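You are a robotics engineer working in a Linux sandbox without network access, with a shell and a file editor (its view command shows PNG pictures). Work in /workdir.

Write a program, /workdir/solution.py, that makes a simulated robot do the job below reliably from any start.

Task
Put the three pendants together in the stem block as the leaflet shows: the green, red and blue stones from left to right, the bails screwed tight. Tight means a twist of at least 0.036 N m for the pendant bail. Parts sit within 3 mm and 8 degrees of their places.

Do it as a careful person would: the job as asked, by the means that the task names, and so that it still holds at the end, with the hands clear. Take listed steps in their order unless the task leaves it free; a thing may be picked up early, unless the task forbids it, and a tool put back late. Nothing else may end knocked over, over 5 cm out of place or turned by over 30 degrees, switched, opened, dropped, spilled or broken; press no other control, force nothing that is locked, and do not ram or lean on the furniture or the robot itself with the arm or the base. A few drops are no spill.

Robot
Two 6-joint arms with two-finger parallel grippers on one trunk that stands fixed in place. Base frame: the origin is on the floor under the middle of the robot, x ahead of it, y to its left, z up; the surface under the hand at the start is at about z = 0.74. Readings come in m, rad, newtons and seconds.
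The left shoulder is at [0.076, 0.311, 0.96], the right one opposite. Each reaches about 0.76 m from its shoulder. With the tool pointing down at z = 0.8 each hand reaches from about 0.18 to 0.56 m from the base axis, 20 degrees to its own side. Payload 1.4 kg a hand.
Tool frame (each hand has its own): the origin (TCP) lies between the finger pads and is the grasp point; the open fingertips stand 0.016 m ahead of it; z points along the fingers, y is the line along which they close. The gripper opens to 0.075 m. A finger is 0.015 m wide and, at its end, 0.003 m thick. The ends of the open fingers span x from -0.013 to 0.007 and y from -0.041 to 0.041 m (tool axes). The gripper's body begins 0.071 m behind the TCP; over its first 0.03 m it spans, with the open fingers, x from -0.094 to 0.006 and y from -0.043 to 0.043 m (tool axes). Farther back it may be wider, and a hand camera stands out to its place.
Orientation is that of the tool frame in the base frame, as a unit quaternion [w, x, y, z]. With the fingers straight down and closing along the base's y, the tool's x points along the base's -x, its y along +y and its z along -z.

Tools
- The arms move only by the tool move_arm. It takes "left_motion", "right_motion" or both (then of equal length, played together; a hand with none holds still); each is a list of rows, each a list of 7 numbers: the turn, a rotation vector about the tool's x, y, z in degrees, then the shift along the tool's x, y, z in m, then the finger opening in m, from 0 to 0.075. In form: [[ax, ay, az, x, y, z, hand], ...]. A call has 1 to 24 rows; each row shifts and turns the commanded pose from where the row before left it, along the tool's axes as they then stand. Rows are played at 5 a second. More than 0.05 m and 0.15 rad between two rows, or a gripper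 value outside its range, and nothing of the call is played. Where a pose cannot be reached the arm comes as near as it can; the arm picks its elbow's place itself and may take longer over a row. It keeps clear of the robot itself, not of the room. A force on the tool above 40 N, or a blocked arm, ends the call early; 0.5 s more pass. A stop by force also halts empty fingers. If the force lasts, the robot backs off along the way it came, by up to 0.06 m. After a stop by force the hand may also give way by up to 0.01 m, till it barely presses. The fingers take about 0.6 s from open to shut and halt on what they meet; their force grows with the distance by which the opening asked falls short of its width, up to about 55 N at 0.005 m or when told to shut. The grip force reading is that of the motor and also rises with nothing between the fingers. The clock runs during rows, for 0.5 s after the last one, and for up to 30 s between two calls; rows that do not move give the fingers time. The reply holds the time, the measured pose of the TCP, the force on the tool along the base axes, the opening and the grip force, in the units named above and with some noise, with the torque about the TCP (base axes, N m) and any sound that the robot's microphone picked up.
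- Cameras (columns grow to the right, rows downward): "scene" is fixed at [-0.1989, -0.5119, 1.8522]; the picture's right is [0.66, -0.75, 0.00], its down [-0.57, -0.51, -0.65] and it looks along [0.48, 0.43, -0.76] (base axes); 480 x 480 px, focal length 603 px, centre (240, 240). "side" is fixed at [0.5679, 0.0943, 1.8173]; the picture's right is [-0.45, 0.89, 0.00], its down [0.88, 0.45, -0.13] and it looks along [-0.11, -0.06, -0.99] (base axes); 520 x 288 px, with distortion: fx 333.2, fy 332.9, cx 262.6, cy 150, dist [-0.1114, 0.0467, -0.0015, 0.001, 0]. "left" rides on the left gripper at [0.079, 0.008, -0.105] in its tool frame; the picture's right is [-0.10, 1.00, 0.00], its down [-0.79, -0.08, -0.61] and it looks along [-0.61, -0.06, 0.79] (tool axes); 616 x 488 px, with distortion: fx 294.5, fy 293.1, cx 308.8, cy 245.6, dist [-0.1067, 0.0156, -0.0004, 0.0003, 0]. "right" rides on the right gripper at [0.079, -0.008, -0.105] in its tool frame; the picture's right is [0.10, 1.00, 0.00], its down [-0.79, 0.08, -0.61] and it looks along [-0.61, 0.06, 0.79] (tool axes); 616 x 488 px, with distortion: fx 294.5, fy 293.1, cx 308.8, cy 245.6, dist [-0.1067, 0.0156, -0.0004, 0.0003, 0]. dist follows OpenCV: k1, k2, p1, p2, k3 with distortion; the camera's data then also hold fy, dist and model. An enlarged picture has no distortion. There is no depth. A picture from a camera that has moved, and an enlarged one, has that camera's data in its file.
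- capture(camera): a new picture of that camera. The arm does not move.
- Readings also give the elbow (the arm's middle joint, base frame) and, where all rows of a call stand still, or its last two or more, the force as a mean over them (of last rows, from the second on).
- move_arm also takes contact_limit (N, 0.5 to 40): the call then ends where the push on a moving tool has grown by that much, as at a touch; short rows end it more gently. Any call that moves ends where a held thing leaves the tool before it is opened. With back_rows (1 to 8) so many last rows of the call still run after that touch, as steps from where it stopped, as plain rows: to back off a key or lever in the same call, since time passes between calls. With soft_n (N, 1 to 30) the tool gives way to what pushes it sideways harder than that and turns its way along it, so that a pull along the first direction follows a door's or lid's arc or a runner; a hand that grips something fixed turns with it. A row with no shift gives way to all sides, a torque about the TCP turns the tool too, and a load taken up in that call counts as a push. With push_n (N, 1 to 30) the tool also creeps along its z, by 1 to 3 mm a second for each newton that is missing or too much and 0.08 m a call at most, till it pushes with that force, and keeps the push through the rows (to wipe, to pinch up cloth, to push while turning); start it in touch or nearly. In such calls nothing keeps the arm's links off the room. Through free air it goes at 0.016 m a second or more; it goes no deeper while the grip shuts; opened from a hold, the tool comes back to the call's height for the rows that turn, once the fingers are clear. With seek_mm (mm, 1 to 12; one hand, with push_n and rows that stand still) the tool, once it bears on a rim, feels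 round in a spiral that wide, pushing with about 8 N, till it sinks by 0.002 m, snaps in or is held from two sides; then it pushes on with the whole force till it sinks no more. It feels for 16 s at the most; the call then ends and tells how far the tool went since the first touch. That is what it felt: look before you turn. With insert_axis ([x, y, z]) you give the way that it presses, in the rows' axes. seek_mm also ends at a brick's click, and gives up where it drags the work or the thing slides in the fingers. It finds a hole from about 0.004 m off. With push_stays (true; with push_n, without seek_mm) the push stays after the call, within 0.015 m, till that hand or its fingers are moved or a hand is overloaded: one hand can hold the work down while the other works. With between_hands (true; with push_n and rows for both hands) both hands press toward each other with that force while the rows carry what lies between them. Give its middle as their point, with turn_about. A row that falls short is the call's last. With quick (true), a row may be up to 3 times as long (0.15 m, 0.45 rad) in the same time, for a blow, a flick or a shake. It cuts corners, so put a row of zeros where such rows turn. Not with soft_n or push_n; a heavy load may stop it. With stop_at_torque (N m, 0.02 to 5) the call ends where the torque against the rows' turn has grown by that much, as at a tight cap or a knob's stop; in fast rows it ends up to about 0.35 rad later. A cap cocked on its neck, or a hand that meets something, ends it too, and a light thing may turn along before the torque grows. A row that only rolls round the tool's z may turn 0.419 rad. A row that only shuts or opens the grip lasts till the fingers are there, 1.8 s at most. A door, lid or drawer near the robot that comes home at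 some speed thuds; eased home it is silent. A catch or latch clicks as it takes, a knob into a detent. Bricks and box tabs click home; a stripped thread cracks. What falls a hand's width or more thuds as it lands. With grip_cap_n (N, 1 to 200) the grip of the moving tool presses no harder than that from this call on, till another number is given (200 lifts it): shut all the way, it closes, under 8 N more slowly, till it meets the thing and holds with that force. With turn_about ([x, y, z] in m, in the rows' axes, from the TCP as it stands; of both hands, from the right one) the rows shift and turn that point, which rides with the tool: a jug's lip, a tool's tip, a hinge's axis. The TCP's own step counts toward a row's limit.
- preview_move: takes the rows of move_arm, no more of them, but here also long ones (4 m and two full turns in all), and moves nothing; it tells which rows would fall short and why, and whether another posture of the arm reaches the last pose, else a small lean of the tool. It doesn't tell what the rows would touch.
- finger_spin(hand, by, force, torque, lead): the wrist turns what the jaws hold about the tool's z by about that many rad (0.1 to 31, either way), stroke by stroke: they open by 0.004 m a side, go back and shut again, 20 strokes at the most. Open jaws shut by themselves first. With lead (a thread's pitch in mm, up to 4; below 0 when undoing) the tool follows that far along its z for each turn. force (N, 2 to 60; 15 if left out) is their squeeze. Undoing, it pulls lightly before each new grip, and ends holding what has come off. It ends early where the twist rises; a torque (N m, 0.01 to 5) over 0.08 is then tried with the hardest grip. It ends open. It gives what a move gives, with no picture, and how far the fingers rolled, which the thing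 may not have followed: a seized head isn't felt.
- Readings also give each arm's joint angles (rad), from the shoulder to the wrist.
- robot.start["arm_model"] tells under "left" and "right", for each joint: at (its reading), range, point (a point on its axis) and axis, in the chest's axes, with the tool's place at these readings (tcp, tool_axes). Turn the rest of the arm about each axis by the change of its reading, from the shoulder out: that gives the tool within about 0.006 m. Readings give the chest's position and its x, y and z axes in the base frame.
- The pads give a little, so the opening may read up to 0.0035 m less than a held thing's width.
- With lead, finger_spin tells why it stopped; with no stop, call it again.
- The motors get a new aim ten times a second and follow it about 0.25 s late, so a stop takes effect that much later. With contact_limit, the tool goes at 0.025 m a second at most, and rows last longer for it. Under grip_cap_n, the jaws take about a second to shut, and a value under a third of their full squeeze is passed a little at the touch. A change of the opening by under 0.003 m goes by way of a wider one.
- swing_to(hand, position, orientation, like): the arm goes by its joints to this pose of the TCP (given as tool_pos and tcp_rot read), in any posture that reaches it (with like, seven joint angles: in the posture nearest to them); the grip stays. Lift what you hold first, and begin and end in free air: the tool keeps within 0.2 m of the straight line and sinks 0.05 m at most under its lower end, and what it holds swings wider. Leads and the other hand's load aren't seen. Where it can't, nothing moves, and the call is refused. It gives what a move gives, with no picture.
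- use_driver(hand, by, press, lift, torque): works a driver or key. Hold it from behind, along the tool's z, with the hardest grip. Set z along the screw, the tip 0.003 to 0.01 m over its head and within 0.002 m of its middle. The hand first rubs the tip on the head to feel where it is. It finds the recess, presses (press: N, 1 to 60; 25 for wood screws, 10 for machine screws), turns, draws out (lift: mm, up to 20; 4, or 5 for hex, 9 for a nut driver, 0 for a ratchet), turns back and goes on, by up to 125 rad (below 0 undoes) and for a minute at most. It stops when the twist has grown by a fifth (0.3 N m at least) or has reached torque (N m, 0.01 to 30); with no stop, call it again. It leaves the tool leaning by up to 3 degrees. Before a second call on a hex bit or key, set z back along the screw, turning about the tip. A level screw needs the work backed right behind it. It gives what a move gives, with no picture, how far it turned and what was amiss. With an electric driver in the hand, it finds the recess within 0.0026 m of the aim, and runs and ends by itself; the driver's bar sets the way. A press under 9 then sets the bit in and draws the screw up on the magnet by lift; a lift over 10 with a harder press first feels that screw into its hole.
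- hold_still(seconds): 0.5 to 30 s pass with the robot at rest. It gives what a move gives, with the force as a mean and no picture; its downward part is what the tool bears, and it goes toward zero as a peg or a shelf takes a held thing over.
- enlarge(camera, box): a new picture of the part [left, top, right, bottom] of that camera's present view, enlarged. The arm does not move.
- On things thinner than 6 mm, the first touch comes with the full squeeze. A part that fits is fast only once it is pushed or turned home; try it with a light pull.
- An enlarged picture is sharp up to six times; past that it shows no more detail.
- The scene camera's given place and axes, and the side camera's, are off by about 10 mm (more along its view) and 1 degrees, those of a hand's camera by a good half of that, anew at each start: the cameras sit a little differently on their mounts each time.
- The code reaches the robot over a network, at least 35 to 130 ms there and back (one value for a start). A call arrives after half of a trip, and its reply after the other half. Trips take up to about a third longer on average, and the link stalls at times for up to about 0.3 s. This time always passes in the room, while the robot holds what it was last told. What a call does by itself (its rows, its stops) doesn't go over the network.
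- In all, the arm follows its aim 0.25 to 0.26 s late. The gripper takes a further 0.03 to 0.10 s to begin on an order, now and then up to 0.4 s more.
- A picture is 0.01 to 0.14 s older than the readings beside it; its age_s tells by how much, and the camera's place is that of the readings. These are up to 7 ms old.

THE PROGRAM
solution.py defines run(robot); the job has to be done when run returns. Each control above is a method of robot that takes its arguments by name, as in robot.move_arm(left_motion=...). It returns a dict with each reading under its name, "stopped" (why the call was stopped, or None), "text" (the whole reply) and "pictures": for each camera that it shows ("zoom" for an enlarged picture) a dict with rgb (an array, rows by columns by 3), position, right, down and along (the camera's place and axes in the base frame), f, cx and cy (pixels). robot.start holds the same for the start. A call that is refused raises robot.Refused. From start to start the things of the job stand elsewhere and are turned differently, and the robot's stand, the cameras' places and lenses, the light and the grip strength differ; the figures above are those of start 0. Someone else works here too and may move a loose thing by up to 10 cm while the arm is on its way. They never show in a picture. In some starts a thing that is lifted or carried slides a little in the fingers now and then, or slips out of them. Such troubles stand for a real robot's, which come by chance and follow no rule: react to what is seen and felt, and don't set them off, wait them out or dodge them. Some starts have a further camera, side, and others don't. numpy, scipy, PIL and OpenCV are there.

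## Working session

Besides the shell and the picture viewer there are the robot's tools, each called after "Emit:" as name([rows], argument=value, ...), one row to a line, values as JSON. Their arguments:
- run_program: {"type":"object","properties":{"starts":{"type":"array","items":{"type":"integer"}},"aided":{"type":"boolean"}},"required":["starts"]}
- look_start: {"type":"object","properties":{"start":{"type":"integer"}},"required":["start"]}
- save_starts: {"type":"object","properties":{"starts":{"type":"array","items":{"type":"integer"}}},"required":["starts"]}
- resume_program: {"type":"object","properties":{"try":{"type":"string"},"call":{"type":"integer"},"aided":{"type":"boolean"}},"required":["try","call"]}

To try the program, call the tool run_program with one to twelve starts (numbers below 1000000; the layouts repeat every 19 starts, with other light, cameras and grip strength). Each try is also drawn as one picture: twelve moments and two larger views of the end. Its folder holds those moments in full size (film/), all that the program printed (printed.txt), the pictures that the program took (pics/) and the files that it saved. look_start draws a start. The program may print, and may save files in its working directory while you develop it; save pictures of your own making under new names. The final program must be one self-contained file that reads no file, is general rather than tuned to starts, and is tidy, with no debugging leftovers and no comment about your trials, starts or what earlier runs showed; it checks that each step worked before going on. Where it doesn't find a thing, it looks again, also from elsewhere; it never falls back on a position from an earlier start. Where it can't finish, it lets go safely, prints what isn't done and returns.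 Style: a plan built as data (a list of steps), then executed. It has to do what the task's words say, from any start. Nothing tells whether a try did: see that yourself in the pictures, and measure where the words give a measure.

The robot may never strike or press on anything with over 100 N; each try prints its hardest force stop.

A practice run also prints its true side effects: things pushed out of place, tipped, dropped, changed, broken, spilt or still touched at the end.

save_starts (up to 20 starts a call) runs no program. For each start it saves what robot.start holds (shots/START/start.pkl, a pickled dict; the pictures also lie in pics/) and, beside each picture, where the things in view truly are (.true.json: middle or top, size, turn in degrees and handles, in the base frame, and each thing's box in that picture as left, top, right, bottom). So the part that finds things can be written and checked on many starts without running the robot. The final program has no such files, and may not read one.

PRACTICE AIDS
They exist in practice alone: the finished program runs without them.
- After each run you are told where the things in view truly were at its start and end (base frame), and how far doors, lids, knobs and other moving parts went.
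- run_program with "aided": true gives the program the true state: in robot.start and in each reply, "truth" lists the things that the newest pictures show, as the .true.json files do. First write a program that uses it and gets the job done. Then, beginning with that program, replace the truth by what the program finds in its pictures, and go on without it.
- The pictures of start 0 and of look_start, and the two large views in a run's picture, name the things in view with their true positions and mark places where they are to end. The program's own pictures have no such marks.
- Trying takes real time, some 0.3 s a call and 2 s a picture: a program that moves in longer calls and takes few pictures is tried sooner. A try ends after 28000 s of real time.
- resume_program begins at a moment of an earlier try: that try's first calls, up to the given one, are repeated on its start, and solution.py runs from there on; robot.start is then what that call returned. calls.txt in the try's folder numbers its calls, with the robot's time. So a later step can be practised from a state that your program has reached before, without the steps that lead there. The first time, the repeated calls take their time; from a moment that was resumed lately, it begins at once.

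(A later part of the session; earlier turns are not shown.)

```bash
cd /workdir && ls && wc -l src/* && cat src/10_geom* src/20_shapes*
```

```text
old
pics
runs
shots
show_green_stone_0.pkl
show_green_stone_45.pkl
show_left_bail_0.pkl
show_left_bail_45.pkl
show_left_lower_dome_0.pkl
show_left_lower_dome_45.pkl
show_left_stem_0.pkl
show_left_stem_45.pkl
show_left_upper_dome_0.pkl
show_left_upper_dome_45.pkl
solution.py
src
start0
tmp
tools
  141 src/10_geom.py
  101 src/20_shapes.py
  172 src/30_vision.py
  109 src/40_belief.py
  252 src/50_scene.py
  173 src/60_arm.py
  130 src/70_plan.py
  275 src/80_job.py
   29 src/90_run.py
 1382 total
import contextlib
import functools
import itertools
import time
from dataclasses import dataclass

import cv2
import numpy as np
from scipy.ndimage import gaussian_filter1d
from scipy.spatial.transform import Rotation

MM, DEG = 1e-3, np.pi / 180
X, Y, Z = np.eye(3)
RANDOM = np.random.default_rng(0)


class Trouble(Exception):
    """A step did not work out."""


# ---------------------------------------------------------------- poses

def rot(vector):
    return cv2.Rodrigues(np.asarray(vector, float))[0]


def rotvec(matrix):
    return Rotation.from_matrix(matrix).as_rotvec()


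def pose(place=(0, 0, 0), axes=np.eye(3)):
    result = np.eye(4)
    result[:3, :3], result[:3, 3] = axes, place
    return result


def level_pose(x, y, z, yaw=0.0):
    return pose((x, y, z), rot(yaw * Z))


def inverse(frame):
    return pose(-frame[:3, 3] @ frame[:3, :3], frame[:3, :3].T)


def carry(frame, points):
    return np.asarray(points) @ frame[:3, :3].T + frame[:3, 3]


def nudged(frame, step):
    """The frame shifted by step[:3] and turned about its own origin by step[3:]."""
    return pose(frame[:3, 3] + step[:3], rot(step[3:]) @ frame[:3, :3])


def gap(goal, frame):
    """The step that nudges the frame onto the goal."""
    return np.r_[goal[:3, 3] - frame[:3, 3], rotvec(goal[:3, :3] @ frame[:3, :3].T)]


def raised(frame, height):
    return pose(height * Z) @ frame


def yaw_of(frame):
    return np.arctan2(frame[1, 0], frame[0, 0])


def wrapped(angle, period=2 * np.pi):
    return (angle + period / 2) % period - period / 2


def norm(vectors):
    return np.linalg.norm(vectors, axis=-1)


def unit(vectors):
    return vectors / np.maximum(norm(vectors), 1e-12)[..., None]


def cross_matrix(v):
    return np.array([[0, -v[2], v[1]], [v[2], 0, -v[0]], [-v[1], v[0], 0]])


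# ---------------------------------------------------------------- arm kinematics

SIDES = {"left": 1, "right": -1}
DOWN = np.diag([-1.0, 1.0, -1.0])
AXES = np.array([Z, Y, Y, Y, X, Z])
LINKS = np.array([[.02, 0, 0], [0, 0, .264], [.245, 0, .06], [0, 0, -.074], [0, 0, 0], [-.044, 0, -.1663]])
LOWEST = np.array([-2.0, -1.536, -1.536, -3.107, -1.536, -2.06])
HIGHEST = np.array([2.0, 2.06, 1.48, -.035, 1.536, 2.06])
MASSES = [(1, 1.47, (0, 0, .13)), (2, .98, (.12, 0, .055)), (3, .47, (0, 0, -.055)),
          (4, .4, (0, 0, 0)), (5, .9, (0, 0, -.08))]


def arm_base(side):
    return pose((.06, .3 * SIDES[side], .96))


def chain(joints):
    """The tool's pose in the arm's base, and each joint's origin and axes."""
    place, axes, origins, turns = np.zeros(3), np.eye(3), [], []
    for axis, link, angle in zip(AXES, LINKS, joints):
        axes = axes @ rot(axis * angle)
        origins.append(place)
        turns.append(axes)
        place = place + axes @ link
    return pose(place, axes @ DOWN), np.array(origins), np.array(turns)


def solve_joints(tool):
    """The joint angles for a tool pose in the arm's base; None beyond the arm's length."""
    hand = tool[:3, :3] @ DOWN
    wrist = tool[:3, 3] - hand @ LINKS[5]
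    swing = np.arctan2(wrist[1], wrist[0])
    back = rot(-swing * Z)
    hand = back @ hand
    pitch = np.arctan2(hand[0, 2], hand[2, 2])
    out, _, up = back @ wrist - rot(pitch * Y) @ LINKS[3] - LINKS[0]
    span, upper, fore = np.hypot(out, up), LINKS[1, 2], np.hypot(LINKS[2, 0], LINKS[2, 2])
    if not .05 < span < upper + fore:
        return None
    shoulder = np.arctan2(out, up) - np.arccos((upper ** 2 + span ** 2 - fore ** 2) / (2 * upper * span))
    elbow = np.arccos((span ** 2 - upper ** 2 - fore ** 2) / (2 * upper * fore)) - np.arctan2(LINKS[2, 0], LINKS[2, 2])
    return np.array([swing, shoulder, elbow, pitch - shoulder - elbow,
                     -np.arcsin(np.clip(hand[1, 2], -1, 1)), np.arctan2(hand[1, 0], hand[1, 1])])


def gravity_torques(joints):
    _, origins, turns = chain(joints)
    axes = np.einsum("jab,jb->ja", turns, AXES)
    torques = np.zeros(6)
    for j, mass, centre in MASSES:
        levers = origins[j] + turns[j] @ centre - origins[:j + 1]
        torques[:j + 1] += 9.81 * mass * (levers[:, 0] * axes[:j + 1, 1] - levers[:, 1] * axes[:j + 1, 0])
    return torques


def hand_axes(heading, tilt=0.0, lean=0.0, roll=0.0):
    """Tool axes: fingers down, then tilted towards the heading, leant sideways and rolled."""
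    return rot(heading * Z) @ rot(-tilt * Y) @ rot(lean * X) @ rot(roll * Z) @ DOWN


# ---------------------------------------------------------------- shapes (written in mm)

def box(length, width, bottom, top, x=0.0, y=0.0):
    corners = itertools.product((x - length / 2, x + length / 2), (y - width / 2, y + width / 2), (bottom, top))
    return np.array(list(corners)) * MM


def lathe(*profile, sides=40):
    """The points of a solid of revolution about z, from (radius, height) pairs."""
    angles = np.arange(sides) * 2 * np.pi / sides
    return np.array([(r * np.cos(a), r * np.sin(a), z) for r, z in profile for a in angles]) * MM


def arc(radius, angle, count, centre=0.0):
    return [(centre + radius * np.cos(a), radius * np.sin(a)) for a in np.linspace(-angle, angle, count) * DEG]


@dataclass(frozen=True, eq=False)
class Shape:
    solids: list            # convex pieces that make up the silhouette
    upper_marks: list = ()  # flat figures seen from +z
    lower_marks: list = ()  # flat figures seen from -z
    cue: tuple = None       # how the inside differs from the outside, in tones; None for any way
    fixtures: list = ()     # further pieces that are only in the hand's way


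@dataclass(frozen=True, eq=False)
class Kind:
    """A kind of part. Its frame is at its middle, with z as it points up in the pendant."""
    shape: Shape
    width: float    # across the grip
    grip: float     # where it is held, above its middle
    mouth: float    # where it first meets the pin or socket, above its middle
    seat: float     # where its middle ends up, above the table
    let_go: float   # from how far above its seat it may slide home by itself
    squeeze: float  # the grip force
    rests: tuple    # the ways in which it can lie about: (height of its middle, turn about y, turn about its own z)
    area: tuple     # the least and the most that it covers in a picture


def board(*fixtures):
    return Shape([box(220, 200, 0, 9)], [box(220, 200, 9, 9)], cue=(0, 1, -.5), fixtures=fixtures)


def dome(up):
    """A pierced dome with its hub up (1) or down (-1)."""
    outside = [lathe((r, up * z)) for r, z in ((20.6, -2.45), (18, -2.45), (4.75, 4.4))]
    inside = [lathe((r, up * z)) for r, z in ((20.6, -4.5), (18, -4.5), (4.75, 2.6))]
    profile = [(r, up * z) for r, z in ((20.6, -4.5), (20.6, -2.45), (14, 1), (10, 2.7), (4.75, 4.4))]
    return Shape([lathe(*profile)], *(outside, inside)[::up])


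TABLE = 0.74
FLOORS = np.array([0, 9, 20.5]) * MM
SLOTS = (-70, 0, 70)
BOARDS = {"left": board(box(200, 30, 9, 21, y=65), *[box(10, 10, 9, 25, x, y) for x in SLOTS for y in (0, -65)]),
          "right": board(*[box(10, 10, 9, 33, x, 40) for x in SLOTS], *[box(14, 14, 9, 20, x, -45) for x in SLOTS])}
BLOCK = Shape([box(219.7, 54.7, 0, 19.9)], [box(219.7, 54.7, 19.9, 19.9)] + [box(13.2, 13.2, 19.9, 19.9, x) for x in SLOTS],
              cue=(-.2, 1, 1), fixtures=[box(86, 3, 0, 20.5, y=-28)])
BLOCK_TOP, PIN_TIP = 20 * MM, 59 * MM
STEM = Kind(Shape([np.r_[box(9, 9, -25, -25), box(12, 12, -23.5, -.8), box(10.4, 10.4, .5, .5)],
                   lathe((1.45, .5), (1.45, 24.2), (.8, 25))]),
            *np.array([12, -5, -25, 34, 0]) * MM, 40, ((25, 0, 0), (6, 90, 0)), (150, 650))
LOWER_DOME = Kind(dome(-1), *np.array([40, 3.2, -4.5, 39, 2]) * MM, 15, ((4.5, 0, 0), (4.5, 180, 0)), (300, 1600))
STONE = Kind(Shape([lathe(*arc(6.8, 65, 15))], [lathe((2, 5.4))], [lathe((2, -5.4))]),
             *np.array([13, 0, -6.2, 43, 5]) * MM, 20, ((6.3, 0, 0),), (60, 260))
UPPER_DOME = Kind(dome(1), *np.array([40, -2.5, 2.6, 48, 2.5]) * MM, 15, LOWER_DOME.rests, LOWER_DOME.area)
BAIL = Kind(Shape([lathe((5.8, -12), (6.4, -11.4), (6.4, -3.3), (3, .3)),
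                   lathe(*arc(1.15, 90, 5, centre=5), sides=24)[:, [0, 2, 1]] + 6.1 * MM * Z],
                  [lathe((6.3, -3.3))], [lathe((5.8, -12)), lathe((2.7, -12))]),
            *np.array([12, -6, -12, 64.5, 3.5]) * MM, 20, ((12, 0, 0), (6.2, 90, 25), (6.2, 90, 90), (6.2, 90, 155)), (70, 700))

OPEN = 75 * MM
FINGER = [MM * np.array([(5.5, 0, 16), (-4.9, 0, 16), (5.5, 0, 2.2), (-17.3, 0, 2.3), (-1.5, 2.9, -49.5),
                         (-63.2, 2.95, -49.4), (5.9, 2, 16.7), (5.9, 3, 15.6), (6.1, 7.6, -11.3)]),
          MM * np.array([(6.1, 7.6, -11.3), (6.3, 23.4, -49.5), (4, 4.9, -49.5), (-50, 23.4, -49.5)])]
HAND_BODY = box(108, 136, -100, -50, x=-42)


def finger_solids(opening):
    return [(piece + opening / 2 * Y) * (1, sign, 1) for sign in (1, -1) for piece in FINGER]


def camera_mount(side):
    along, right = unit(np.array([-.6091, -.0598 * SIDES[side], .7909])), np.array([-.0977 * SIDES[side], .9952, 0])
    right = unit(right - along * (right @ along))
    return pose((.0792, .0076 * SIDES[side], -.1047), np.c_[right, np.cross(along, right), along])


def edge_points(solid, spacing):
    """Points along all the lines between a solid's corners."""
    points = np.concatenate([np.linspace(a, b, 2 + int(norm(b - a) / spacing)) for a, b in itertools.combinations(solid, 2)])
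    return np.r_[solid, points[np.unique(np.round(points / spacing), axis=0, return_index=True)[1]]]


@functools.cache
def hand_points(side, opening):
    bulk = [HAND_BODY - 20 * MM * Z, carry(camera_mount(side), box(48, 48, -28, 2))]
    return np.concatenate([edge_points(solid, 5 * MM) for solid in finger_solids(opening)]
                          + [edge_points(solid, 15 * MM) for solid in bulk])
```

```bash
cd /workdir && cat src/30_vision* src/40_belief*
```

```text
# ---------------------------------------------------------------- fitting a shape to a picture

class Cone:
    """The rays from the camera that meet a convex solid."""

    def __init__(self, points):
        rays = unit(points)
        middle = unit(rays.mean(0))
        across = unit(np.cross(middle, X if abs(middle[0]) < .8 else Y))
        flat = rays @ np.c_[across, np.cross(middle, across)] / np.maximum(rays @ middle, .02)[:, None]
        self.starts = points[cv2.convexHull((1e3 * flat).astype(np.float32), returnPoints=False)[:, 0]]
        self.ends = np.roll(self.starts, -1, 0)
        self.normals = unit(np.cross(self.ends, self.starts))
        self.distance = norm(points.mean(0))

    def covers(self, points, margin):
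        return (unit(points) @ self.normals.T < margin).all(-1)

    def border(self, spacing):
        """Evenly spread points of the outline, with its outward normals in the picture."""
        marks = np.r_[0, np.cumsum(norm(unit(self.ends) - unit(self.starts)))]
        at = np.interp(np.arange(spacing / 2, marks[-1], spacing), marks, np.arange(len(marks)))
        edge = np.minimum(at.astype(int), len(self.starts) - 1)
        points = self.starts[edge] + (at - edge)[:, None] * (self.ends - self.starts)[edge]
        return points, unit(self.normals[edge, :2])


@dataclass
class Fit:
    frame: np.ndarray        # the shape's pose in the camera frame
    information: np.ndarray  # what the picture tells about a nudge of that pose
    pull: np.ndarray         # the information times the nudge that the picture alone asks for
    support: float           # the share of the outline that lies on an edge
    surprise: float          # the distance from the expected pose, in standard deviations

    @property
    def merit(self):
        return self.support - .01 * self.surprise ** 2


class View:
    """An undistorted picture from a hand camera, with the arm's readings at that moment."""

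    def __init__(self, picture, side, reading):
        self.side, self.reading = side, reading
        self.rgb = np.asarray(picture["rgb"], np.float32)
        self.size = np.array(self.rgb.shape[1::-1])
        self.focal, self.centre = picture["f"], np.array([picture["cx"], picture["cy"]]) - .5
        red, green, blue = np.moveaxis(np.log(self.rgb + 12), 2, 0)
        self.tones = np.dstack([(red + green + blue) / 3, 2.5 * (red - green), 2.5 * (blue - green)])

    def project(self, points):
        return points[..., :2] / np.maximum(points[..., 2:], 1e-4) * self.focal + self.centre

    def rays(self, pixels):
        flat = (np.asarray(pixels) - self.centre) / self.focal
        return np.concatenate([flat, np.ones_like(flat[..., :1])], -1)

    def shows(self, points, border=5):
        pixels = self.project(points)
        return (points[..., 2] > .02) & ((pixels > border) & (pixels < self.size - 1 - border)).all(-1)

    @staticmethod
    def sample(image, pixels):
        return cv2.remap(image, pixels.astype(np.float32), None, cv2.INTER_LINEAR, borderMode=cv2.BORDER_REPLICATE)

    def outline(self, shape, frame, hidden, most=160):
        """The visible points of a shape's edges in the camera frame, their normals, and which are silhouette."""
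        eye = inverse(frame)[:3, 3]
        marks = [m for m in shape.upper_marks if unit(eye - m.mean(0))[2] > .15]
        marks += [m for m in shape.lower_marks if unit(eye - m.mean(0))[2] < -.15]
        solids = [Cone(carry(frame, solid)) for solid in shape.solids]
        pieces = []
        for cone in solids + [Cone(carry(frame, mark)) for mark in marks]:
            points, normals = cone.border(3 / self.focal)
            keep, outer = self.shows(points), cone in solids
            inside = np.zeros(len(points), bool)
            for other in solids:
                if other is not cone:
                    inside |= other.covers(points, -.5 / self.focal)
            keep &= ~inside if outer else inside
            pieces.append(np.c_[points, normals, np.full(len(points), outer)][keep])
        found = np.concatenate(pieces)
        found = found[~hidden(found[:, :3])]
        if len(found) > most:
            rarity = np.cumsum(np.exp(8 * found[:, 3:5] @ found[::3, 3:5].T).sum(1).clip(3000) ** -.8)
            found = found[np.unique(np.searchsorted(rarity, np.linspace(0, rarity[-1], most, endpoint=False)))]
        return found[:, :3], found[:, 3:5], found[:, 5] > 0

    def exposure(self, shape, frame, hidden):
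        """The share of a shape's edges that is not hidden."""
        points = self.outline(shape, frame, lambda points: np.zeros(len(points), bool))[0]
        return np.sum(~hidden(points)) / max(len(points), 1)

    def motion(self, points, frame):
        """How the points move in the picture with a nudge of the frame."""
        flat = np.concatenate([np.broadcast_to(np.eye(2), (len(points), 2, 2)),
                               -(points[:, :2] / points[:, 2:])[..., None]], 2) * (self.focal / points[:, 2, None, None])
        return np.concatenate([flat, np.cross((points - frame[:3, 3])[:, None], flat)], 2)

    def nearest_edges(self, pixels, normals, reach):
        """For each pixel, the way along its normal to the best edge, and whether there is one."""
        ways = np.arange(-np.ceil(reach) - 3, np.ceil(reach) + 3.1, .5)
        lines = pixels[:, None] + ways[:, None] * normals[:, None]
        along = (normals[:, ::-1] * (1, -1))[:, None]
        colours = sum(self.sample(self.rgb, lines + k * along) for k in (-2, -1, 0, 1, 2)) / 5
        slope = 2 * norm(gaussian_filter1d(colours, 1.6, axis=1, order=1))
        before, here, after = slope[:, 5:-7], slope[:, 6:-6], slope[:, 7:-5]
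        peaks = (here >= before) & (here > after) & (here > 2 + .02 * colours[:, 6:-6].mean(2))
        best = np.arange(len(pixels)), (peaks * np.sqrt(here) * np.exp(-(ways[6:-6] / reach) ** 2)).argmax(1)
        fine = .25 * (before - after)[best] / np.minimum((before - 2 * here + after)[best], -1e-6)
        return ways[6:-6][best[1]] + np.clip(fine, -.25, .25), peaks[best]

    def contrast(self, shape, pixels, normals, outer, width):
        """How well each of several outlines, given by their pixels, parts unlike tones."""
        tones = cv2.GaussianBlur(self.tones, None, max(.8, width / 2))
        step = self.sample(tones, pixels - width * normals) - self.sample(tones, pixels + width * normals)
        change = norm(step)
        if shape.cue is not None:
            change = np.where(outer, step @ unit(np.array(shape.cue)), change * (width < 2.5) / 2)
        return (change / (np.abs(change) + .25)).mean(-1)

    def search(self, shape, frame, root, hidden, count=900):
        """The best pose among those that the belief allows, by a cloud of guesses that narrows."""
        guesses = 1.4 * RANDOM.standard_normal((count, 6))
        best, width = np.zeros(6), None
        for _ in range(9):
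            at = nudged(frame, root @ best)
            points, normals, outer = self.outline(shape, at, hidden, 90)
            if len(points) < 8:
                break
            motion = self.motion(points, at) @ root
            across = np.einsum("pi,pij->pj", normals, motion)
            width = max(1.2, min(12.0, np.sqrt((across ** 2).sum(1).mean()) / 2.5) if width is None else width / 1.6)
            pixels = self.project(points) + ((guesses - best) @ motion.reshape(-1, 6).T).reshape(count, -1, 2)
            merit = self.contrast(shape, pixels, normals, outer, width) - .002 * norm(guesses) ** 2
            leaders = guesses[np.argsort(-merit)[:count // 30]]
            settled = width == 1.2 and np.abs(across @ (leaders[0] - best)).mean() < 1
            best = leaders[0]
            if settled:
                break
            spread = np.linalg.cholesky(np.linalg.inv(2 * np.eye(6) + 3 * across.T @ across / len(points) / width ** 2))
            guesses = np.repeat(leaders, 30, 0) + RANDOM.standard_normal((count, 6)) @ spread.T
            guesses[::30] = leaders
        return best

    def fit(self, shape, frame, covariance, hidden):
        """Fit a shape that is expected at a pose with some covariance; None if too little of it is in view."""
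        values, vectors = np.linalg.eigh(covariance)
        root = vectors * np.sqrt(np.maximum(values, 1e-14))
        guess = self.search(shape, frame, root, hidden)
        for reach in (3.5, 2.5, 2.0):
            at = nudged(frame, root @ guess)
            points, normals, outer = self.outline(shape, at, hidden)
            if len(points) < 12:
                return None
            scatter = np.hypot(.35, .08 * MM * self.focal / points[:, 2])
            ways, found = self.nearest_edges(self.project(points), normals, reach * max(1, 1.5 * scatter.mean()))
            across = np.einsum("pi,pij->pj", normals, self.motion(points, at))
            slopes, change = across @ root, np.zeros(6)
            for softness in (4, 3, 2, 1.5, 1.5):
                misses = (ways - slopes @ change) / scatter
                trust = found / (1 + (misses / softness) ** 2) ** 2 / scatter ** 2 * min(1, 40 / len(points))
                weights = np.diag(trust)
                for swell in (2.5 * scatter * outer, 2.5 * scatter * ~outer):  # blur and sheen widen or narrow whole outlines
                    weights -= np.outer(trust * swell, trust * swell) / (1 + trust @ swell ** 2)
                change = np.linalg.solve(np.eye(6) + slopes.T @ weights @ slopes, slopes.T @ weights @ ways - guess)
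            guess = guess + change
        misses = ways - slopes @ change
        return Fit(nudged(frame, root @ guess), across.T @ weights @ across, across.T @ weights @ misses,
                   np.mean(found & (np.abs(misses) < 2.5 * scatter)), norm(guess))

# ---------------------------------------------------------------- what is where

@dataclass
class Reading:
    """An arm as its motors tell it."""
    joints: np.ndarray
    lead: np.ndarray  # how far the commanded angles are ahead of the read ones
    opening: float

    def gains(self):
        """How offsets, sag, lag and slack add to the read angles."""
        return np.hstack([np.eye(6), np.diag(gravity_torques(self.joints)),
                          np.diag(np.clip(self.lead, -.01, .01)), np.eye(6)])


def spread(shift, turn):
    """Standard deviations of a pose, from mm and degrees (one value, or one for each axis)."""
    return np.r_[np.broadcast_to(shift, 3) * MM, np.broadcast_to(turn, 3) * DEG]


SLACK = np.array([1.6, .8, 1.0, 1.3, 1.5, 2.0]) * 1e-3
JOINT_ERRORS = np.r_[np.zeros(6), 0, .0007, .0005, .005, .011, 0, -.5, -.08, 0, 0, -.15, -.05, np.zeros(6)]
JOINT_SPREAD = np.r_[.012, .02, .02, .07, .05, .05, 0, .001, .002, .005, .006, .01, np.full(6, .1), SLACK]


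class Belief:
    """A Kalman filter over the arms' joint errors and over poses that hang from one another."""

    def __init__(self):
        self.values, self.parents, self.slots, self.readings = {}, {}, {}, {}
        self.covariance = np.zeros((0, 0))

    def put(self, name, value, deviations, parent=None):
        """Set an entry anew, forgetting what was known of it."""
        if name not in self.slots:
            size = len(self.covariance)
            self.slots[name] = np.arange(size, size + len(deviations))
            self.covariance = np.pad(self.covariance, (0, len(deviations)))
        self.values[name], self.parents[name] = value, parent
        self.covariance[self.slots[name]] = self.covariance[:, self.slots[name]] = 0
        self.loosen(name, deviations)

    def loosen(self, name, deviations):
        self.covariance[self.slots[name], self.slots[name]] += deviations ** 2

    @contextlib.contextmanager
    def supposing(self):
        """Whatever is put or taken in within this context is undone afterwards."""
        kept = {key: value.copy() for key, value in vars(self).items()}
        yield
        vars(self).update(kept)

    def read(self, side, reading):
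        """Take an arm's new reading; a joint that has moved has new slack."""
        if reading is self.readings.get(side):
            return
        name = side, "joints"
        kept = np.exp(-np.abs(reading.joints - self.readings.get(side, reading).joints) / .02 - .005)
        slack = self.slots[name][-6:]
        self.values[name] = self.values[name] * np.r_[np.ones(18), kept]
        self.covariance[slack] *= kept[:, None]
        self.covariance[:, slack] *= kept
        self.covariance[slack, slack] += (1 - kept ** 2) * SLACK ** 2
        self.readings[side] = reading

    def trace(self, name):
        """An entry's pose in the world, and the twist of that pose for each unknown."""
        if name is None:
            return np.eye(4), np.zeros((6, len(self.covariance)))
        frame, twists = self.trace(self.parents[name])
        value = self.values[name]
        if value.ndim == 1:
            reading = self.readings[name[0]]
            gains = reading.gains()
            tool, origins, turns = chain(reading.joints + gains @ value)
            axes = np.einsum("jab,jb->ja", turns, AXES) @ frame[:3, :3].T
            twists[:, self.slots[name]] = np.c_[np.cross(carry(frame, origins), axes), axes].T @ gains
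            return frame @ tool, twists
        axes, frame = frame[:3, :3], frame @ value
        twists[:, self.slots[name]] = np.block([[axes, cross_matrix(frame[:3, 3]) @ axes], [np.zeros((3, 3)), axes]])
        return frame, twists

    def frame(self, name):
        return self.trace(name)[0]

    def relative(self, name, viewer):
        """An entry's pose in the viewer's frame, and the nudge of that pose for each unknown."""
        (frame, twists), (eye, eye_twists) = self.trace(name), self.trace(viewer)
        shift, turn = np.split(twists - eye_twists, 2)
        return inverse(eye) @ frame, np.r_[eye[:3, :3].T @ (shift - cross_matrix(frame[:3, 3]) @ turn), eye[:3, :3].T @ turn]

    def expect(self, name, viewer):
        frame, slopes = self.relative(name, viewer)
        return frame, slopes @ self.covariance @ slopes.T

    def absorb(self, name, viewer, fit):
        """Take in a fitted pose."""
        start, change = dict(self.values), np.zeros(len(self.covariance))
        for _ in range(3):
            frame, slopes = self.relative(name, viewer)
            shared = self.covariance @ slopes.T
            gain = shared @ np.linalg.inv(np.eye(6) + fit.information @ slopes @ shared)
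            change = gain @ (fit.information @ (gap(fit.frame, frame) + slopes @ change) + fit.pull)
            for key, value in start.items():
                step = change[self.slots[key]]
                self.values[key] = value + step if value.ndim == 1 else nudged(value, step)
        self.covariance = self.covariance - gain @ fit.information @ shared.T
        self.covariance = (self.covariance + self.covariance.T) / 2
```

```bash
cd /workdir && cat src/50_scene* src/60_arm*
```

```text
GRID_STEP = 2 * MM
GRID = np.stack(np.meshgrid(np.arange(.17, .8, GRID_STEP), np.arange(-.62, .62, GRID_STEP), indexing="ij"), -1)
WOOD_TINT, GREY_TINT = np.array([.7, -.47]), np.array([.2, .33])
STONE_TINTS = {"green": np.array([-1.3, -.45]), "red": np.array([2.2, -.25]), "blue": np.array([-.1, 1.7])}
FACETS = unit(np.array([way for way in itertools.product((-1, 0, 1), (-1, 0, 1), (0, 1)) if any(way)]))


def behind_box(eye, points, solid):
    """Whether the lines from the eye to the points run into a box."""
    ends = (np.array([solid.min(0), solid.max(0)])[:, None] - eye) / (points - eye + 1e-12)
    return np.maximum(ends.min(0).max(-1), 0) < np.minimum(ends.max(0).min(-1), 1.002)


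class Scene(Belief):
    """The belief about the arms and the things, and how pictures bear on it."""

    def __init__(self):
        super().__init__()
        self.shapes, self.table_tints = {}, {}
        self.doubt_arms()

    def doubt_arms(self):
        """Give the arms' errors their full uncertainty, keeping the present estimates."""
        for side in SIDES:
            parent = None
            for link, value, deviations in (("base", arm_base(side), spread((14, 8, 4), (.4, 1, .1))),
                                            ("joints", JOINT_ERRORS, JOINT_SPREAD),
                                            ("tool", np.eye(4), spread(.5, .15)),
                                            ("camera", camera_mount(side), spread(6, .45))):
                self.put((side, link), self.values.get((side, link), value), deviations, parent)
                parent = side, link

    def add(self, name, shape, frame, deviations, parent=None):
        self.shapes[name] = shape
        self.put(name, frame, deviations, parent)

    def hang(self, name, parent, deviations, frame=None):
        """Let a thing ride with another one from now on."""
        frame = self.frame(name) if frame is None else frame
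        self.put(name, inverse(self.frame(parent)) @ frame, deviations, parent)

    def slabs(self):
        return [name for name, shape in self.shapes.items() if shape.cue is not None]

    def points(self, name):
        return carry(self.frame(name), np.concatenate(self.shapes[name].solids))

    def floor(self, place):
        """The height of the surface under a place."""
        tops = [0]
        for name in self.slabs():
            spot = carry(inverse(self.frame(name)), place)[:2]
            for solid in (*self.shapes[name].solids, *self.shapes[name].fixtures):
                low, high = solid[:, :2].min(0), solid[:, :2].max(0)
                if ((low < spot) & (spot < high) & (high - low > .02)).all():
                    tops.append(solid[:, 2].max())
        return TABLE + max(tops)

    def room(self, *ignored):
        """A measure of how near some points come to the table and the things on it."""
        walls = []
        for name, shape in self.shapes.items():
            if name not in ignored:
                frame = self.frame(name)
                normals = FACETS @ rot(yaw_of(frame) * Z).T
                walls += [np.c_[normals, (carry(frame, solid) @ normals.T).max(0)] for solid in (*shape.solids, *shape.fixtures)]
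        normals, offsets = np.split(np.array(walls), [3], -1)

        def clearance(points):
            low = points[points[:, 2] < TABLE + .1]
            return (normals @ low.T - offsets).max(1).min(initial=points[:, 2].min() - TABLE)
        return clearance

    def camera(self, view):
        """Go to the moment of a view; gives the name of its camera."""
        self.read(view.side, view.reading)
        return view.side, "camera"

    def hider(self, view, others=(), own=None):
        """A test for points in the camera frame that lie behind the hand, the other things or a thing's own fixtures."""
        world = inverse(self.frame(self.camera(view)))
        tool = inverse(self.values[view.side, "camera"])
        hand = [Cone(carry(tool, solid)) for solid in finger_solids(view.reading.opening) + [HAND_BODY]]
        things, boxes = [], []
        for name in others:
            frame, shape = world @ self.frame(name), self.shapes[name]
            solids = shape.solids if name != own else ()
            if shape.fixtures:
                boxes += [(inverse(frame), solid) for solid in (*solids, *shape.fixtures)]
            elif view.shows(frame[:3, 3], -200):
                things += [Cone(carry(frame, solid)) for solid in solids]

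        def hidden(points):
            covered = np.any([cone.covers(points, .004 + 2 / view.focal) for cone in hand], 0)
            for cone in things:
                covered |= cone.covers(points, 2 / view.focal) & (norm(points) > cone.distance)
            for back, solid in boxes:
                covered |= behind_box(back[:3, 3], carry(back, points), solid)
            return covered
        return hidden

    def exposure(self, view, name):
        """The share of a thing that a view should show."""
        frame = self.relative(name, self.camera(view))[0]
        return view.exposure(self.shapes[name], frame, self.hider(view, self.shapes, name)) * view.shows(frame[:3, 3])

    def match(self, view, name):
        """Fit a thing in a view; None if too little of it shows."""
        return view.fit(self.shapes[name], *self.expect(name, self.camera(view)), self.hider(view, self.shapes, name))

    def see(self, view, name, play=None):
        """Fit a thing, which may have moved by some play, and take the result in. Gives its merit; zero if it is not there."""
        fit = self.match(view, name)
        if play is not None and fit and fit.merit < .87:
            with self.supposing():
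                self.loosen(name, play)
                moved = self.match(view, name)
            if moved and moved.merit > max(.7, fit.merit + .1):
                self.loosen(name, play)
                fit = moved
        if fit is None or fit.merit < .5:
            return 0
        self.absorb(name, self.camera(view), fit)
        return fit.merit

    def see_fingers(self, view):
        """Find how the camera sits on the hand from the fingers' outline."""
        names = (view.side, "tool"), self.camera(view)
        frame, covariance = self.expect(*names)
        fit = view.fit(Shape(finger_solids(view.reading.opening), cue=(-1, .5, .5)), frame, covariance,
                       lambda points: carry(inverse(frame), points)[:, 2] < -.035)
        if fit is None or fit.support < .65:
            return False
        self.absorb(*names, fit)
        return True

    def top_view(self, view, height):
        """A view's tones on the grid at some height, relative to the table's, and where it shows the grid."""
        eye = self.frame(self.camera(view))
        points = carry(inverse(eye), np.dstack([GRID, np.full(GRID.shape[:2], height)]))
        shown = view.shows(points) & (norm(points) < 2 * (eye[2, 3] - height))
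        shown[shown] = ~self.hider(view)(points[shown])
        tones = view.sample(cv2.GaussianBlur(view.tones, None, 1), view.project(points))
        seen = tones[shown]
        table = np.median(seen[seen[:, 1] < np.percentile(seen[:, 1], 15) + .15], 0)
        self.table_tints.setdefault(view.side, table[1:])
        return tones - table, shown

    def find_slab(self, views, tint, length, width, allowed=True):
        """The level pose of the rectangle (mm) that best matches a tint in the views, and how well."""
        votes, counts = np.zeros((2, *GRID.shape[:2]), np.float32)
        for view in views:
            tones, shown = self.top_view(view, TABLE + .01)
            votes += shown * np.where((norm(tones[..., 1:] - tint) < .5 * norm(tint)) & (tones[..., 0] < .9), 1, -1)
            counts += shown
        best = -np.inf, None
        window = GRID[:161, :161] - GRID[80, 80]
        for yaw in np.arange(-180, 0, 5) * DEG:
            beyond = (np.abs(window @ rot(yaw * Z)[:2, :2]) - np.array([length, width]) * MM / 2).max(-1)
            inner, outer = beyond < 0, (beyond > .005) & (beyond < .025)
            match = cv2.filter2D(votes / np.maximum(counts, 1), -1, inner / inner.sum() - .5 * outer / outer.sum(),
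                                 borderType=cv2.BORDER_CONSTANT) * allowed
            if match.max() > best[0]:
                best = match.max(), level_pose(*GRID.reshape(-1, 2)[match.argmax()], TABLE, yaw)
        return best[::-1]

    def blobs(self, view):
        """Unknown things in a view that are neither table nor wood: (colour or "metal", place, area)."""
        eye = self.frame(self.camera(view))
        pixels = np.stack(np.meshgrid(*[np.arange(0, n, 2.0) for n in view.size]), -1)
        rays = view.rays(pixels)
        falls = -rays @ eye[2, :3]
        points = rays * ((eye[2, 3] - TABLE - .01) / np.maximum(falls, 1e-3))[..., None]
        places = carry(eye, points)
        shown = (falls > .45 * norm(rays)) & ((places[..., :2] > GRID[0, 0]) & (places[..., :2] < GRID[-1, -1])).all(-1)
        tones = cv2.GaussianBlur(view.tones, None, max(.8, .6 * MM * view.focal / (eye[2, 3] - TABLE)))[::2, ::2]
        known = [name for name, shape in self.shapes.items() if shape not in BOARDS.values()]
        shown[shown] = ~self.hider(view, known)(2 * points[shown])
        tints = tones[..., 1:] - self.table_tints[view.side]
        off_ground = tints - np.clip(tints @ WOOD_TINT / (WOOD_TINT @ WOOD_TINT), 0, 1.4)[..., None] * WOOD_TINT
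        masks = {colour: (norm(tints - tint) < .6 * norm(tint)) | ((unit(tints) @ unit(tint) > .93) & (norm(tints) > norm(tint)))
                 for colour, tint in STONE_TINTS.items()}
        masks = {colour: mask & (norm(off_ground) > .45) for colour, mask in masks.items()}
        stones = cv2.dilate(np.any(list(masks.values()), 0).astype(np.uint8), np.ones((7, 7))) > 0
        masks["metal"] = (off_ground @ unit(GREY_TINT) > .17) & ~stones
        areas = (2 * points[..., 2] / view.focal) ** 2 / norm(rays)
        found = []
        for label, mask in masks.items():
            count, numbers = cv2.connectedComponents(cv2.dilate((mask & shown).astype(np.uint8), np.ones((3, 3))))
            for number in range(1, count):
                blob = (numbers == number) & mask & shown
                if 25 * MM ** 2 < areas[blob].sum() < 1600 * MM ** 2:
                    found.append((label, places[blob].mean(0), areas[blob].sum()))
        return found

    def resting_poses(self, view, kind, spot):
        """The poses in which a part may lie on the line of sight to a spot, each with its deviations."""
        eye = self.frame(self.camera(view))[:3, 3]
        for floor, (height, tip, roll) in itertools.product(TABLE + FLOORS, kind.rests):
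            middle = eye + (spot - eye) * (floor + height * MM - eye[2]) / (spot[2] - eye[2])
            if any(abs(self.floor(middle + 6 * MM * way) - floor) < 2 * MM for way in (X, -X, Y, -Y)):
                for yaw in range(0, 360, 30) if tip == 90 else range(0, 180, 30) if kind in (STEM, BAIL) else [0]:
                    yield (pose(middle, rot(yaw * DEG * Z) @ rot(tip * DEG * Y) @ rot(roll * DEG * Z)),
                           spread((4, 4, .5), 12 if tip == 90 else (.5, .5, 12)))

    def bore_axes(self, views, name):
        """Axes with z along a stone's bore, from the dark spot on it."""
        ring, place = lathe((1, 0), sides=12) / MM, self.frame(name)[:3, 3]
        probes = np.r_[1.2 * ring + 5.4 * Z, 3.3 * ring + 5.8 * Z] * MM
        turns = np.array([rot(np.array([x, y, 0]) * DEG) for x in range(-100, 101, 4) for y in range(-100, 101, 4) if np.hypot(x, y) < 102])
        darkness = np.zeros(len(turns))
        for view, end in itertools.product(views, (1, -1)):
            eye = self.frame(self.camera(view))
            points = carry(inverse(eye), place + end * probes @ turns.transpose(0, 2, 1))
            light = np.log(view.sample(cv2.GaussianBlur(view.rgb.max(-1), None, 1), view.project(points)) + 5)
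            step = np.clip(np.percentile(light[:, 12:] - light[:, :12], 25, axis=1), -.1, .4)
            shown = ~self.hider(view, self.shapes, name)(points.mean(1))
            darkness += step * shown * np.clip(4 * end * turns[:, :, 2] @ unit(eye[:3, 3] - place) - 1, 0, 1)
        best = turns[darkness.argmax()]
        return best if best[2, 2] < np.cos(15 * DEG) else np.eye(3)

    def discover(self, views, name, kind, seeds):
        """Enter a part in the likeliest of some poses, if the views bear one of them out."""
        def enter(seed, views):
            self.add(name, kind.shape, *seed)
            return np.mean([self.see(view, name) for view in views if self.exposure(view, name) > .5] or 0)

        def merit(seed, views):
            with self.supposing():
                return enter(seed, views)
        seeds = sorted(seeds, key=lambda seed: -merit(seed, views[:1]))[:5]
        best, seed = max(((merit(seed, views), seed) for seed in seeds), key=lambda pair: pair[0], default=(0, None))
        if best < .55:
            return False
        enter(seed, views)
        if kind is STONE:
            axes = self.bore_axes(views, name)
            enter((pose(self.frame(name)[:3, 3], axes), spread((1, 1, .5), .5 if axes[2, 2] == 1 else 5)), views)
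        return True

    def plate_vote(self, view):
        """Positive if a view shows the block's plate at its front or a bare back; negative for the reverse."""
        block = self.expect("block", self.camera(view))[0]
        hidden, vote = self.hider(view, self.shapes.keys() - {"block"}), 0
        for sign in (1, -1):
            face = np.array([(x, -27.5 * sign, 10) for x in range(-30, 31, 5)]) * MM
            points = carry(block, face)
            points = points[view.shows(points) & ~hidden(points)]
            if len(points) > 5 and -sign * unit(inverse(block)[:3, 3] - face.mean(0))[1] > .25:
                vote += sign * (2 * np.mean(view.sample(view.tones, view.project(points)[None])[..., 2] < -.9) - 1)
        return vote


# ---------------------------------------------------------------- moving an arm

FRICTION = np.array([4, 12, 9, 8, 6, 5]) * 1e-3
PINCH = np.array([.4, 0, 12]) * MM
CRUISE = TABLE + .11


def bearing(side, place):
    """The direction from an arm's base to a place."""
    x, y = (place - arm_base(side)[:3, 3])[:2]
    return np.arctan2(y, x)


class Arm:
    """An arm, steered in the scene's frame. Each joint's command leads it by what its friction holds back."""

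    def __init__(self, robot, scene, side):
        self.robot, self.scene, self.side = robot, scene, side
        self.tool, self.eye = (side, "tool"), (side, "camera")
        self.opening, self.in_step, self.parked = OPEN, False, False
        self.leads = np.array([-FRICTION, FRICTION])
        self.note(robot.start)

    def note(self, reply, command=None):
        """Take in a reply. Without a command, or after a stop, the motors' aim is only roughly known."""
        sign = SIDES[self.side]
        angles = np.delete(reply[f"{self.side}_joint angles"], 2) - np.pi / 2 * np.array([0, 0, 1, 1, 1, 0])
        joints = angles * (-sign, 1, 1, 1, sign, sign)
        tool, origins, turns = chain(joints)
        slopes = np.cross(np.einsum("jab,jb->ja", turns, AXES), tool[:3, 3] - origins).T
        joints += np.linalg.pinv(slopes) @ (reply[f"{self.side}_tool_pos"] - (arm_base(self.side) @ tool)[:3, 3])
        self.command = joints if command is None or reply["stopped"] else command
        self.in_step &= self.command is command
        self.reading = Reading(joints, self.command - joints, reply[f"{self.side}_gripper_width"])
        self.scene.read(self.side, self.reading)

    def frame(self):
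        self.scene.read(self.side, self.reading)
        return self.scene.frame(self.tool)

    def joints_for(self, goal, margin=0.0, lead=np.zeros(6)):
        """The angles that the motors read with the tool at a pose; None if it is out of reach."""
        values = self.scene.values
        true = joints = solve_joints(inverse(values[self.side, "base"]) @ goal @ inverse(values[self.tool]))
        if true is None:
            return None
        for _ in range(1 if margin else 3):
            joints = true - Reading(joints, lead, 0).gains() @ values[self.side, "joints"]
        return joints if ((joints > LOWEST + margin) & (joints < HIGHEST - margin)).all() else None

    def joints_near(self, goal, lead=np.zeros(6)):
        """The angles for a pose, with the fingers tilted outwards as far as it takes to reach it."""
        hinge = rot(bearing(self.side, goal[:3, 3]) * Z) @ Y
        for tilt in np.arange(0, 60, 2) * DEG:
            joints = self.joints_for(nudged(goal, np.r_[0, 0, 0, -tilt * hinge]), lead=lead)
            if joints is not None:
                return joints
        raise Trouble(f"the {self.side} arm cannot reach {goal[:3, 3].round(3)}")

    def play(self, commands, pace=.03, rest=1, **options):
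        """Go through a list of joint commands."""
        path = [chain(self.command)[0]]
        for start, end in itertools.pairwise([self.command, *commands]):
            middle = chain((start + end) / 2)[0]
            ways = 2 * np.array([gap(middle, path[-1]), gap(chain(end)[0], middle)])
            count = int(np.ceil(max(*norm(ways[:, :3]) / pace, *norm(ways[:, 3:]) / .11) - 1e-6))
            path += [chain(joints)[0] for joints in np.linspace(start, end, count + 1)[1:]]
        steps = [inverse(here) @ there for here, there in itertools.pairwise(path)] + rest * [np.eye(4)]
        rows = [np.r_[rotvec(step[:3, :3]) / DEG, step[:3, 3], self.opening].tolist() for step in steps]
        for first in range(0, len(rows), 24):
            reply = self.robot.move_arm(**{f"{self.side}_motion": rows[first:first + 24]}, **options)
            self.note(reply, commands[-1])
            self.parked = False
            if reply["stopped"]:
                raise Trouble(f"the {self.side} arm stopped: {reply['stopped']}")

    def grip(self, opening, force=200):
        self.opening = opening
        self.play([self.command], rest=2, grip_cap_n=force)

    def swing(self, goal):
        """A wide move through free air; it also makes the motors' aim known."""
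        command = self.joints_near(goal)
        aim = arm_base(self.side) @ chain(command)[0]
        turn = Rotation.from_matrix(aim[:3, :3]).as_quat()[[3, 0, 1, 2]]
        reply = self.robot.swing_to(hand=self.side, position=aim[:3, 3].tolist(), orientation=turn.tolist())
        self.in_step, self.parked = True, False
        self.note(reply, command)

    def travel(self, goal):
        """Up, over and down to a pose."""
        if self.frame()[2, 3] < CRUISE - .01:
            self.glide(raised(self.frame(), CRUISE - self.frame()[2, 3]), pace=.02)
        if not self.in_step:
            self.swing(raised(self.frame(), .02))
        start, first = self.frame(), self.reading.joints
        over = raised(goal, max(0, CRUISE - goal[2, 3]))
        last = self.joints_near(over)
        ends, route = [chain(joints)[0][:3, 3] for joints in (first, last)], [first]
        for share in np.linspace(0, 1, 3 + int(norm(over[:3, 3] - start[:3, 3]) / .028))[1:]:
            between = first + share * (last - first)
            straight = solve_joints(pose(ends[0] + share * (ends[1] - ends[0]), chain(between)[0][:3, :3]))
            route.append(straight if straight is not None and ((straight > LOWEST) & (straight < HIGHEST)).all() else between)
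        drop = over[2, 3] - goal[2, 3]
        route += [self.joints_near(raised(goal, height)) for height in np.arange(0, drop, .02)[::-1]]
        lead, commands = self.reading.lead, []
        for before, joints in itertools.pairwise(route):
            lead = np.clip(lead + 4 * (joints - before), -FRICTION, FRICTION)
            commands.append(joints + lead)
        self.play(commands, rest=2)

    def glide(self, *goals, pace=.008, **options):
        """Straight moves from pose to pose; gives how far the joints had to turn for the last one."""
        here, lead, commands = self.frame(), self.reading.lead, []
        for goal in goals:
            way, turned = gap(goal, here), self.joints_near(goal) - self.joints_near(here)
            lead = np.where(np.abs(turned) > .003, np.where(turned > 0, self.leads[1], self.leads[0]), lead)
            commands += [self.joints_near(nudged(here, share * way), lead) + lead
                         for share in np.linspace(0, 1, 2 + int(norm(way[:3]) / .016))]
            here = goal
        self.play(commands, pace, **options)
        return turned

    def miss(self, goal, focus=PINCH):
        return carry(goal, focus) - carry(self.frame(), focus)

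    def approach(self, goal, focus=PINCH, tolerance=.5 * MM):
        """Come down on a pose by the same short stroke, learning the joints' friction, till a point on the tool is in place."""
        aside = rot(bearing(self.side, goal[:3, 3]) * Z) @ (0, 2 * MM, 10 * MM)
        for _ in range(5):
            if norm(gap(goal, self.frame())[3:]) < 1.2 * DEG:
                goal = pose(self.miss(goal, focus)) @ self.frame()
            turned = self.glide(pose(aside) @ goal, goal)
            used = np.array([turned < -.003, turned > .003])
            self.leads += used * np.clip(.4 * (self.reading.lead - self.leads), -.005, .005)
            if norm(self.miss(goal, focus) * (1, 1, .5)) < tolerance:
                return

    def sink(self, depth):
        """Go straight down in short steps, till the tool is held back."""
        start = self.frame()
        lead = self.command - self.joints_near(start)
        for drop in np.linspace(0, depth, 2 + int(depth / .006))[1:]:
            self.play([self.joints_near(raised(start, -drop)) + lead], pace=.004)
            if self.miss(raised(start, -drop))[2] < -3.5 * MM:
                return

    def park(self):
        if not self.parked:
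            sign = SIDES[self.side]
            self.travel(pose((.25, .42 * sign, .95), hand_axes(.5 * sign)))
            self.parked = True

    def look(self, points=None, margin=.02):
        """A view from the hand's camera, whole or enlarged on some points."""
        lens = self.robot.start["pictures"][self.side]
        size = np.array(lens["rgb"].shape[1::-1])
        middle = half = size / 2
        if points is not None:
            seen = carry(inverse(self.frame() @ self.scene.values[self.eye]), points)
            flat = seen[:, :2] / seen[:, 2:]
            pixels = flat / (1 + .107 * norm(flat)[:, None] ** 2) * lens["f"] + (lens["cx"], lens["cy"])
            extent = np.ptp(pixels, axis=0) + 2 * margin * lens["f"] / seen[:, 2].mean()
            half = half * np.clip((extent / size).max(), 1 / 5, 1)
            middle = np.clip((pixels.min(0) + pixels.max(0)) / 2, half, size - half)
        reply = self.robot.enlarge(camera=self.side, box=np.r_[middle - half, middle + half].round().astype(int).tolist())
        picture = reply["pictures"]["zoom"]
        axes = Rotation.from_matrix(np.c_[picture["right"], picture["down"], picture["along"]]).as_matrix()
        joints = solve_joints(inverse(arm_base(self.side)) @ pose(picture["position"], axes) @ inverse(camera_mount(self.side)))
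        self.reading = Reading(joints, self.command - joints, self.reading.opening)
        return View(picture, self.side, self.reading)
```

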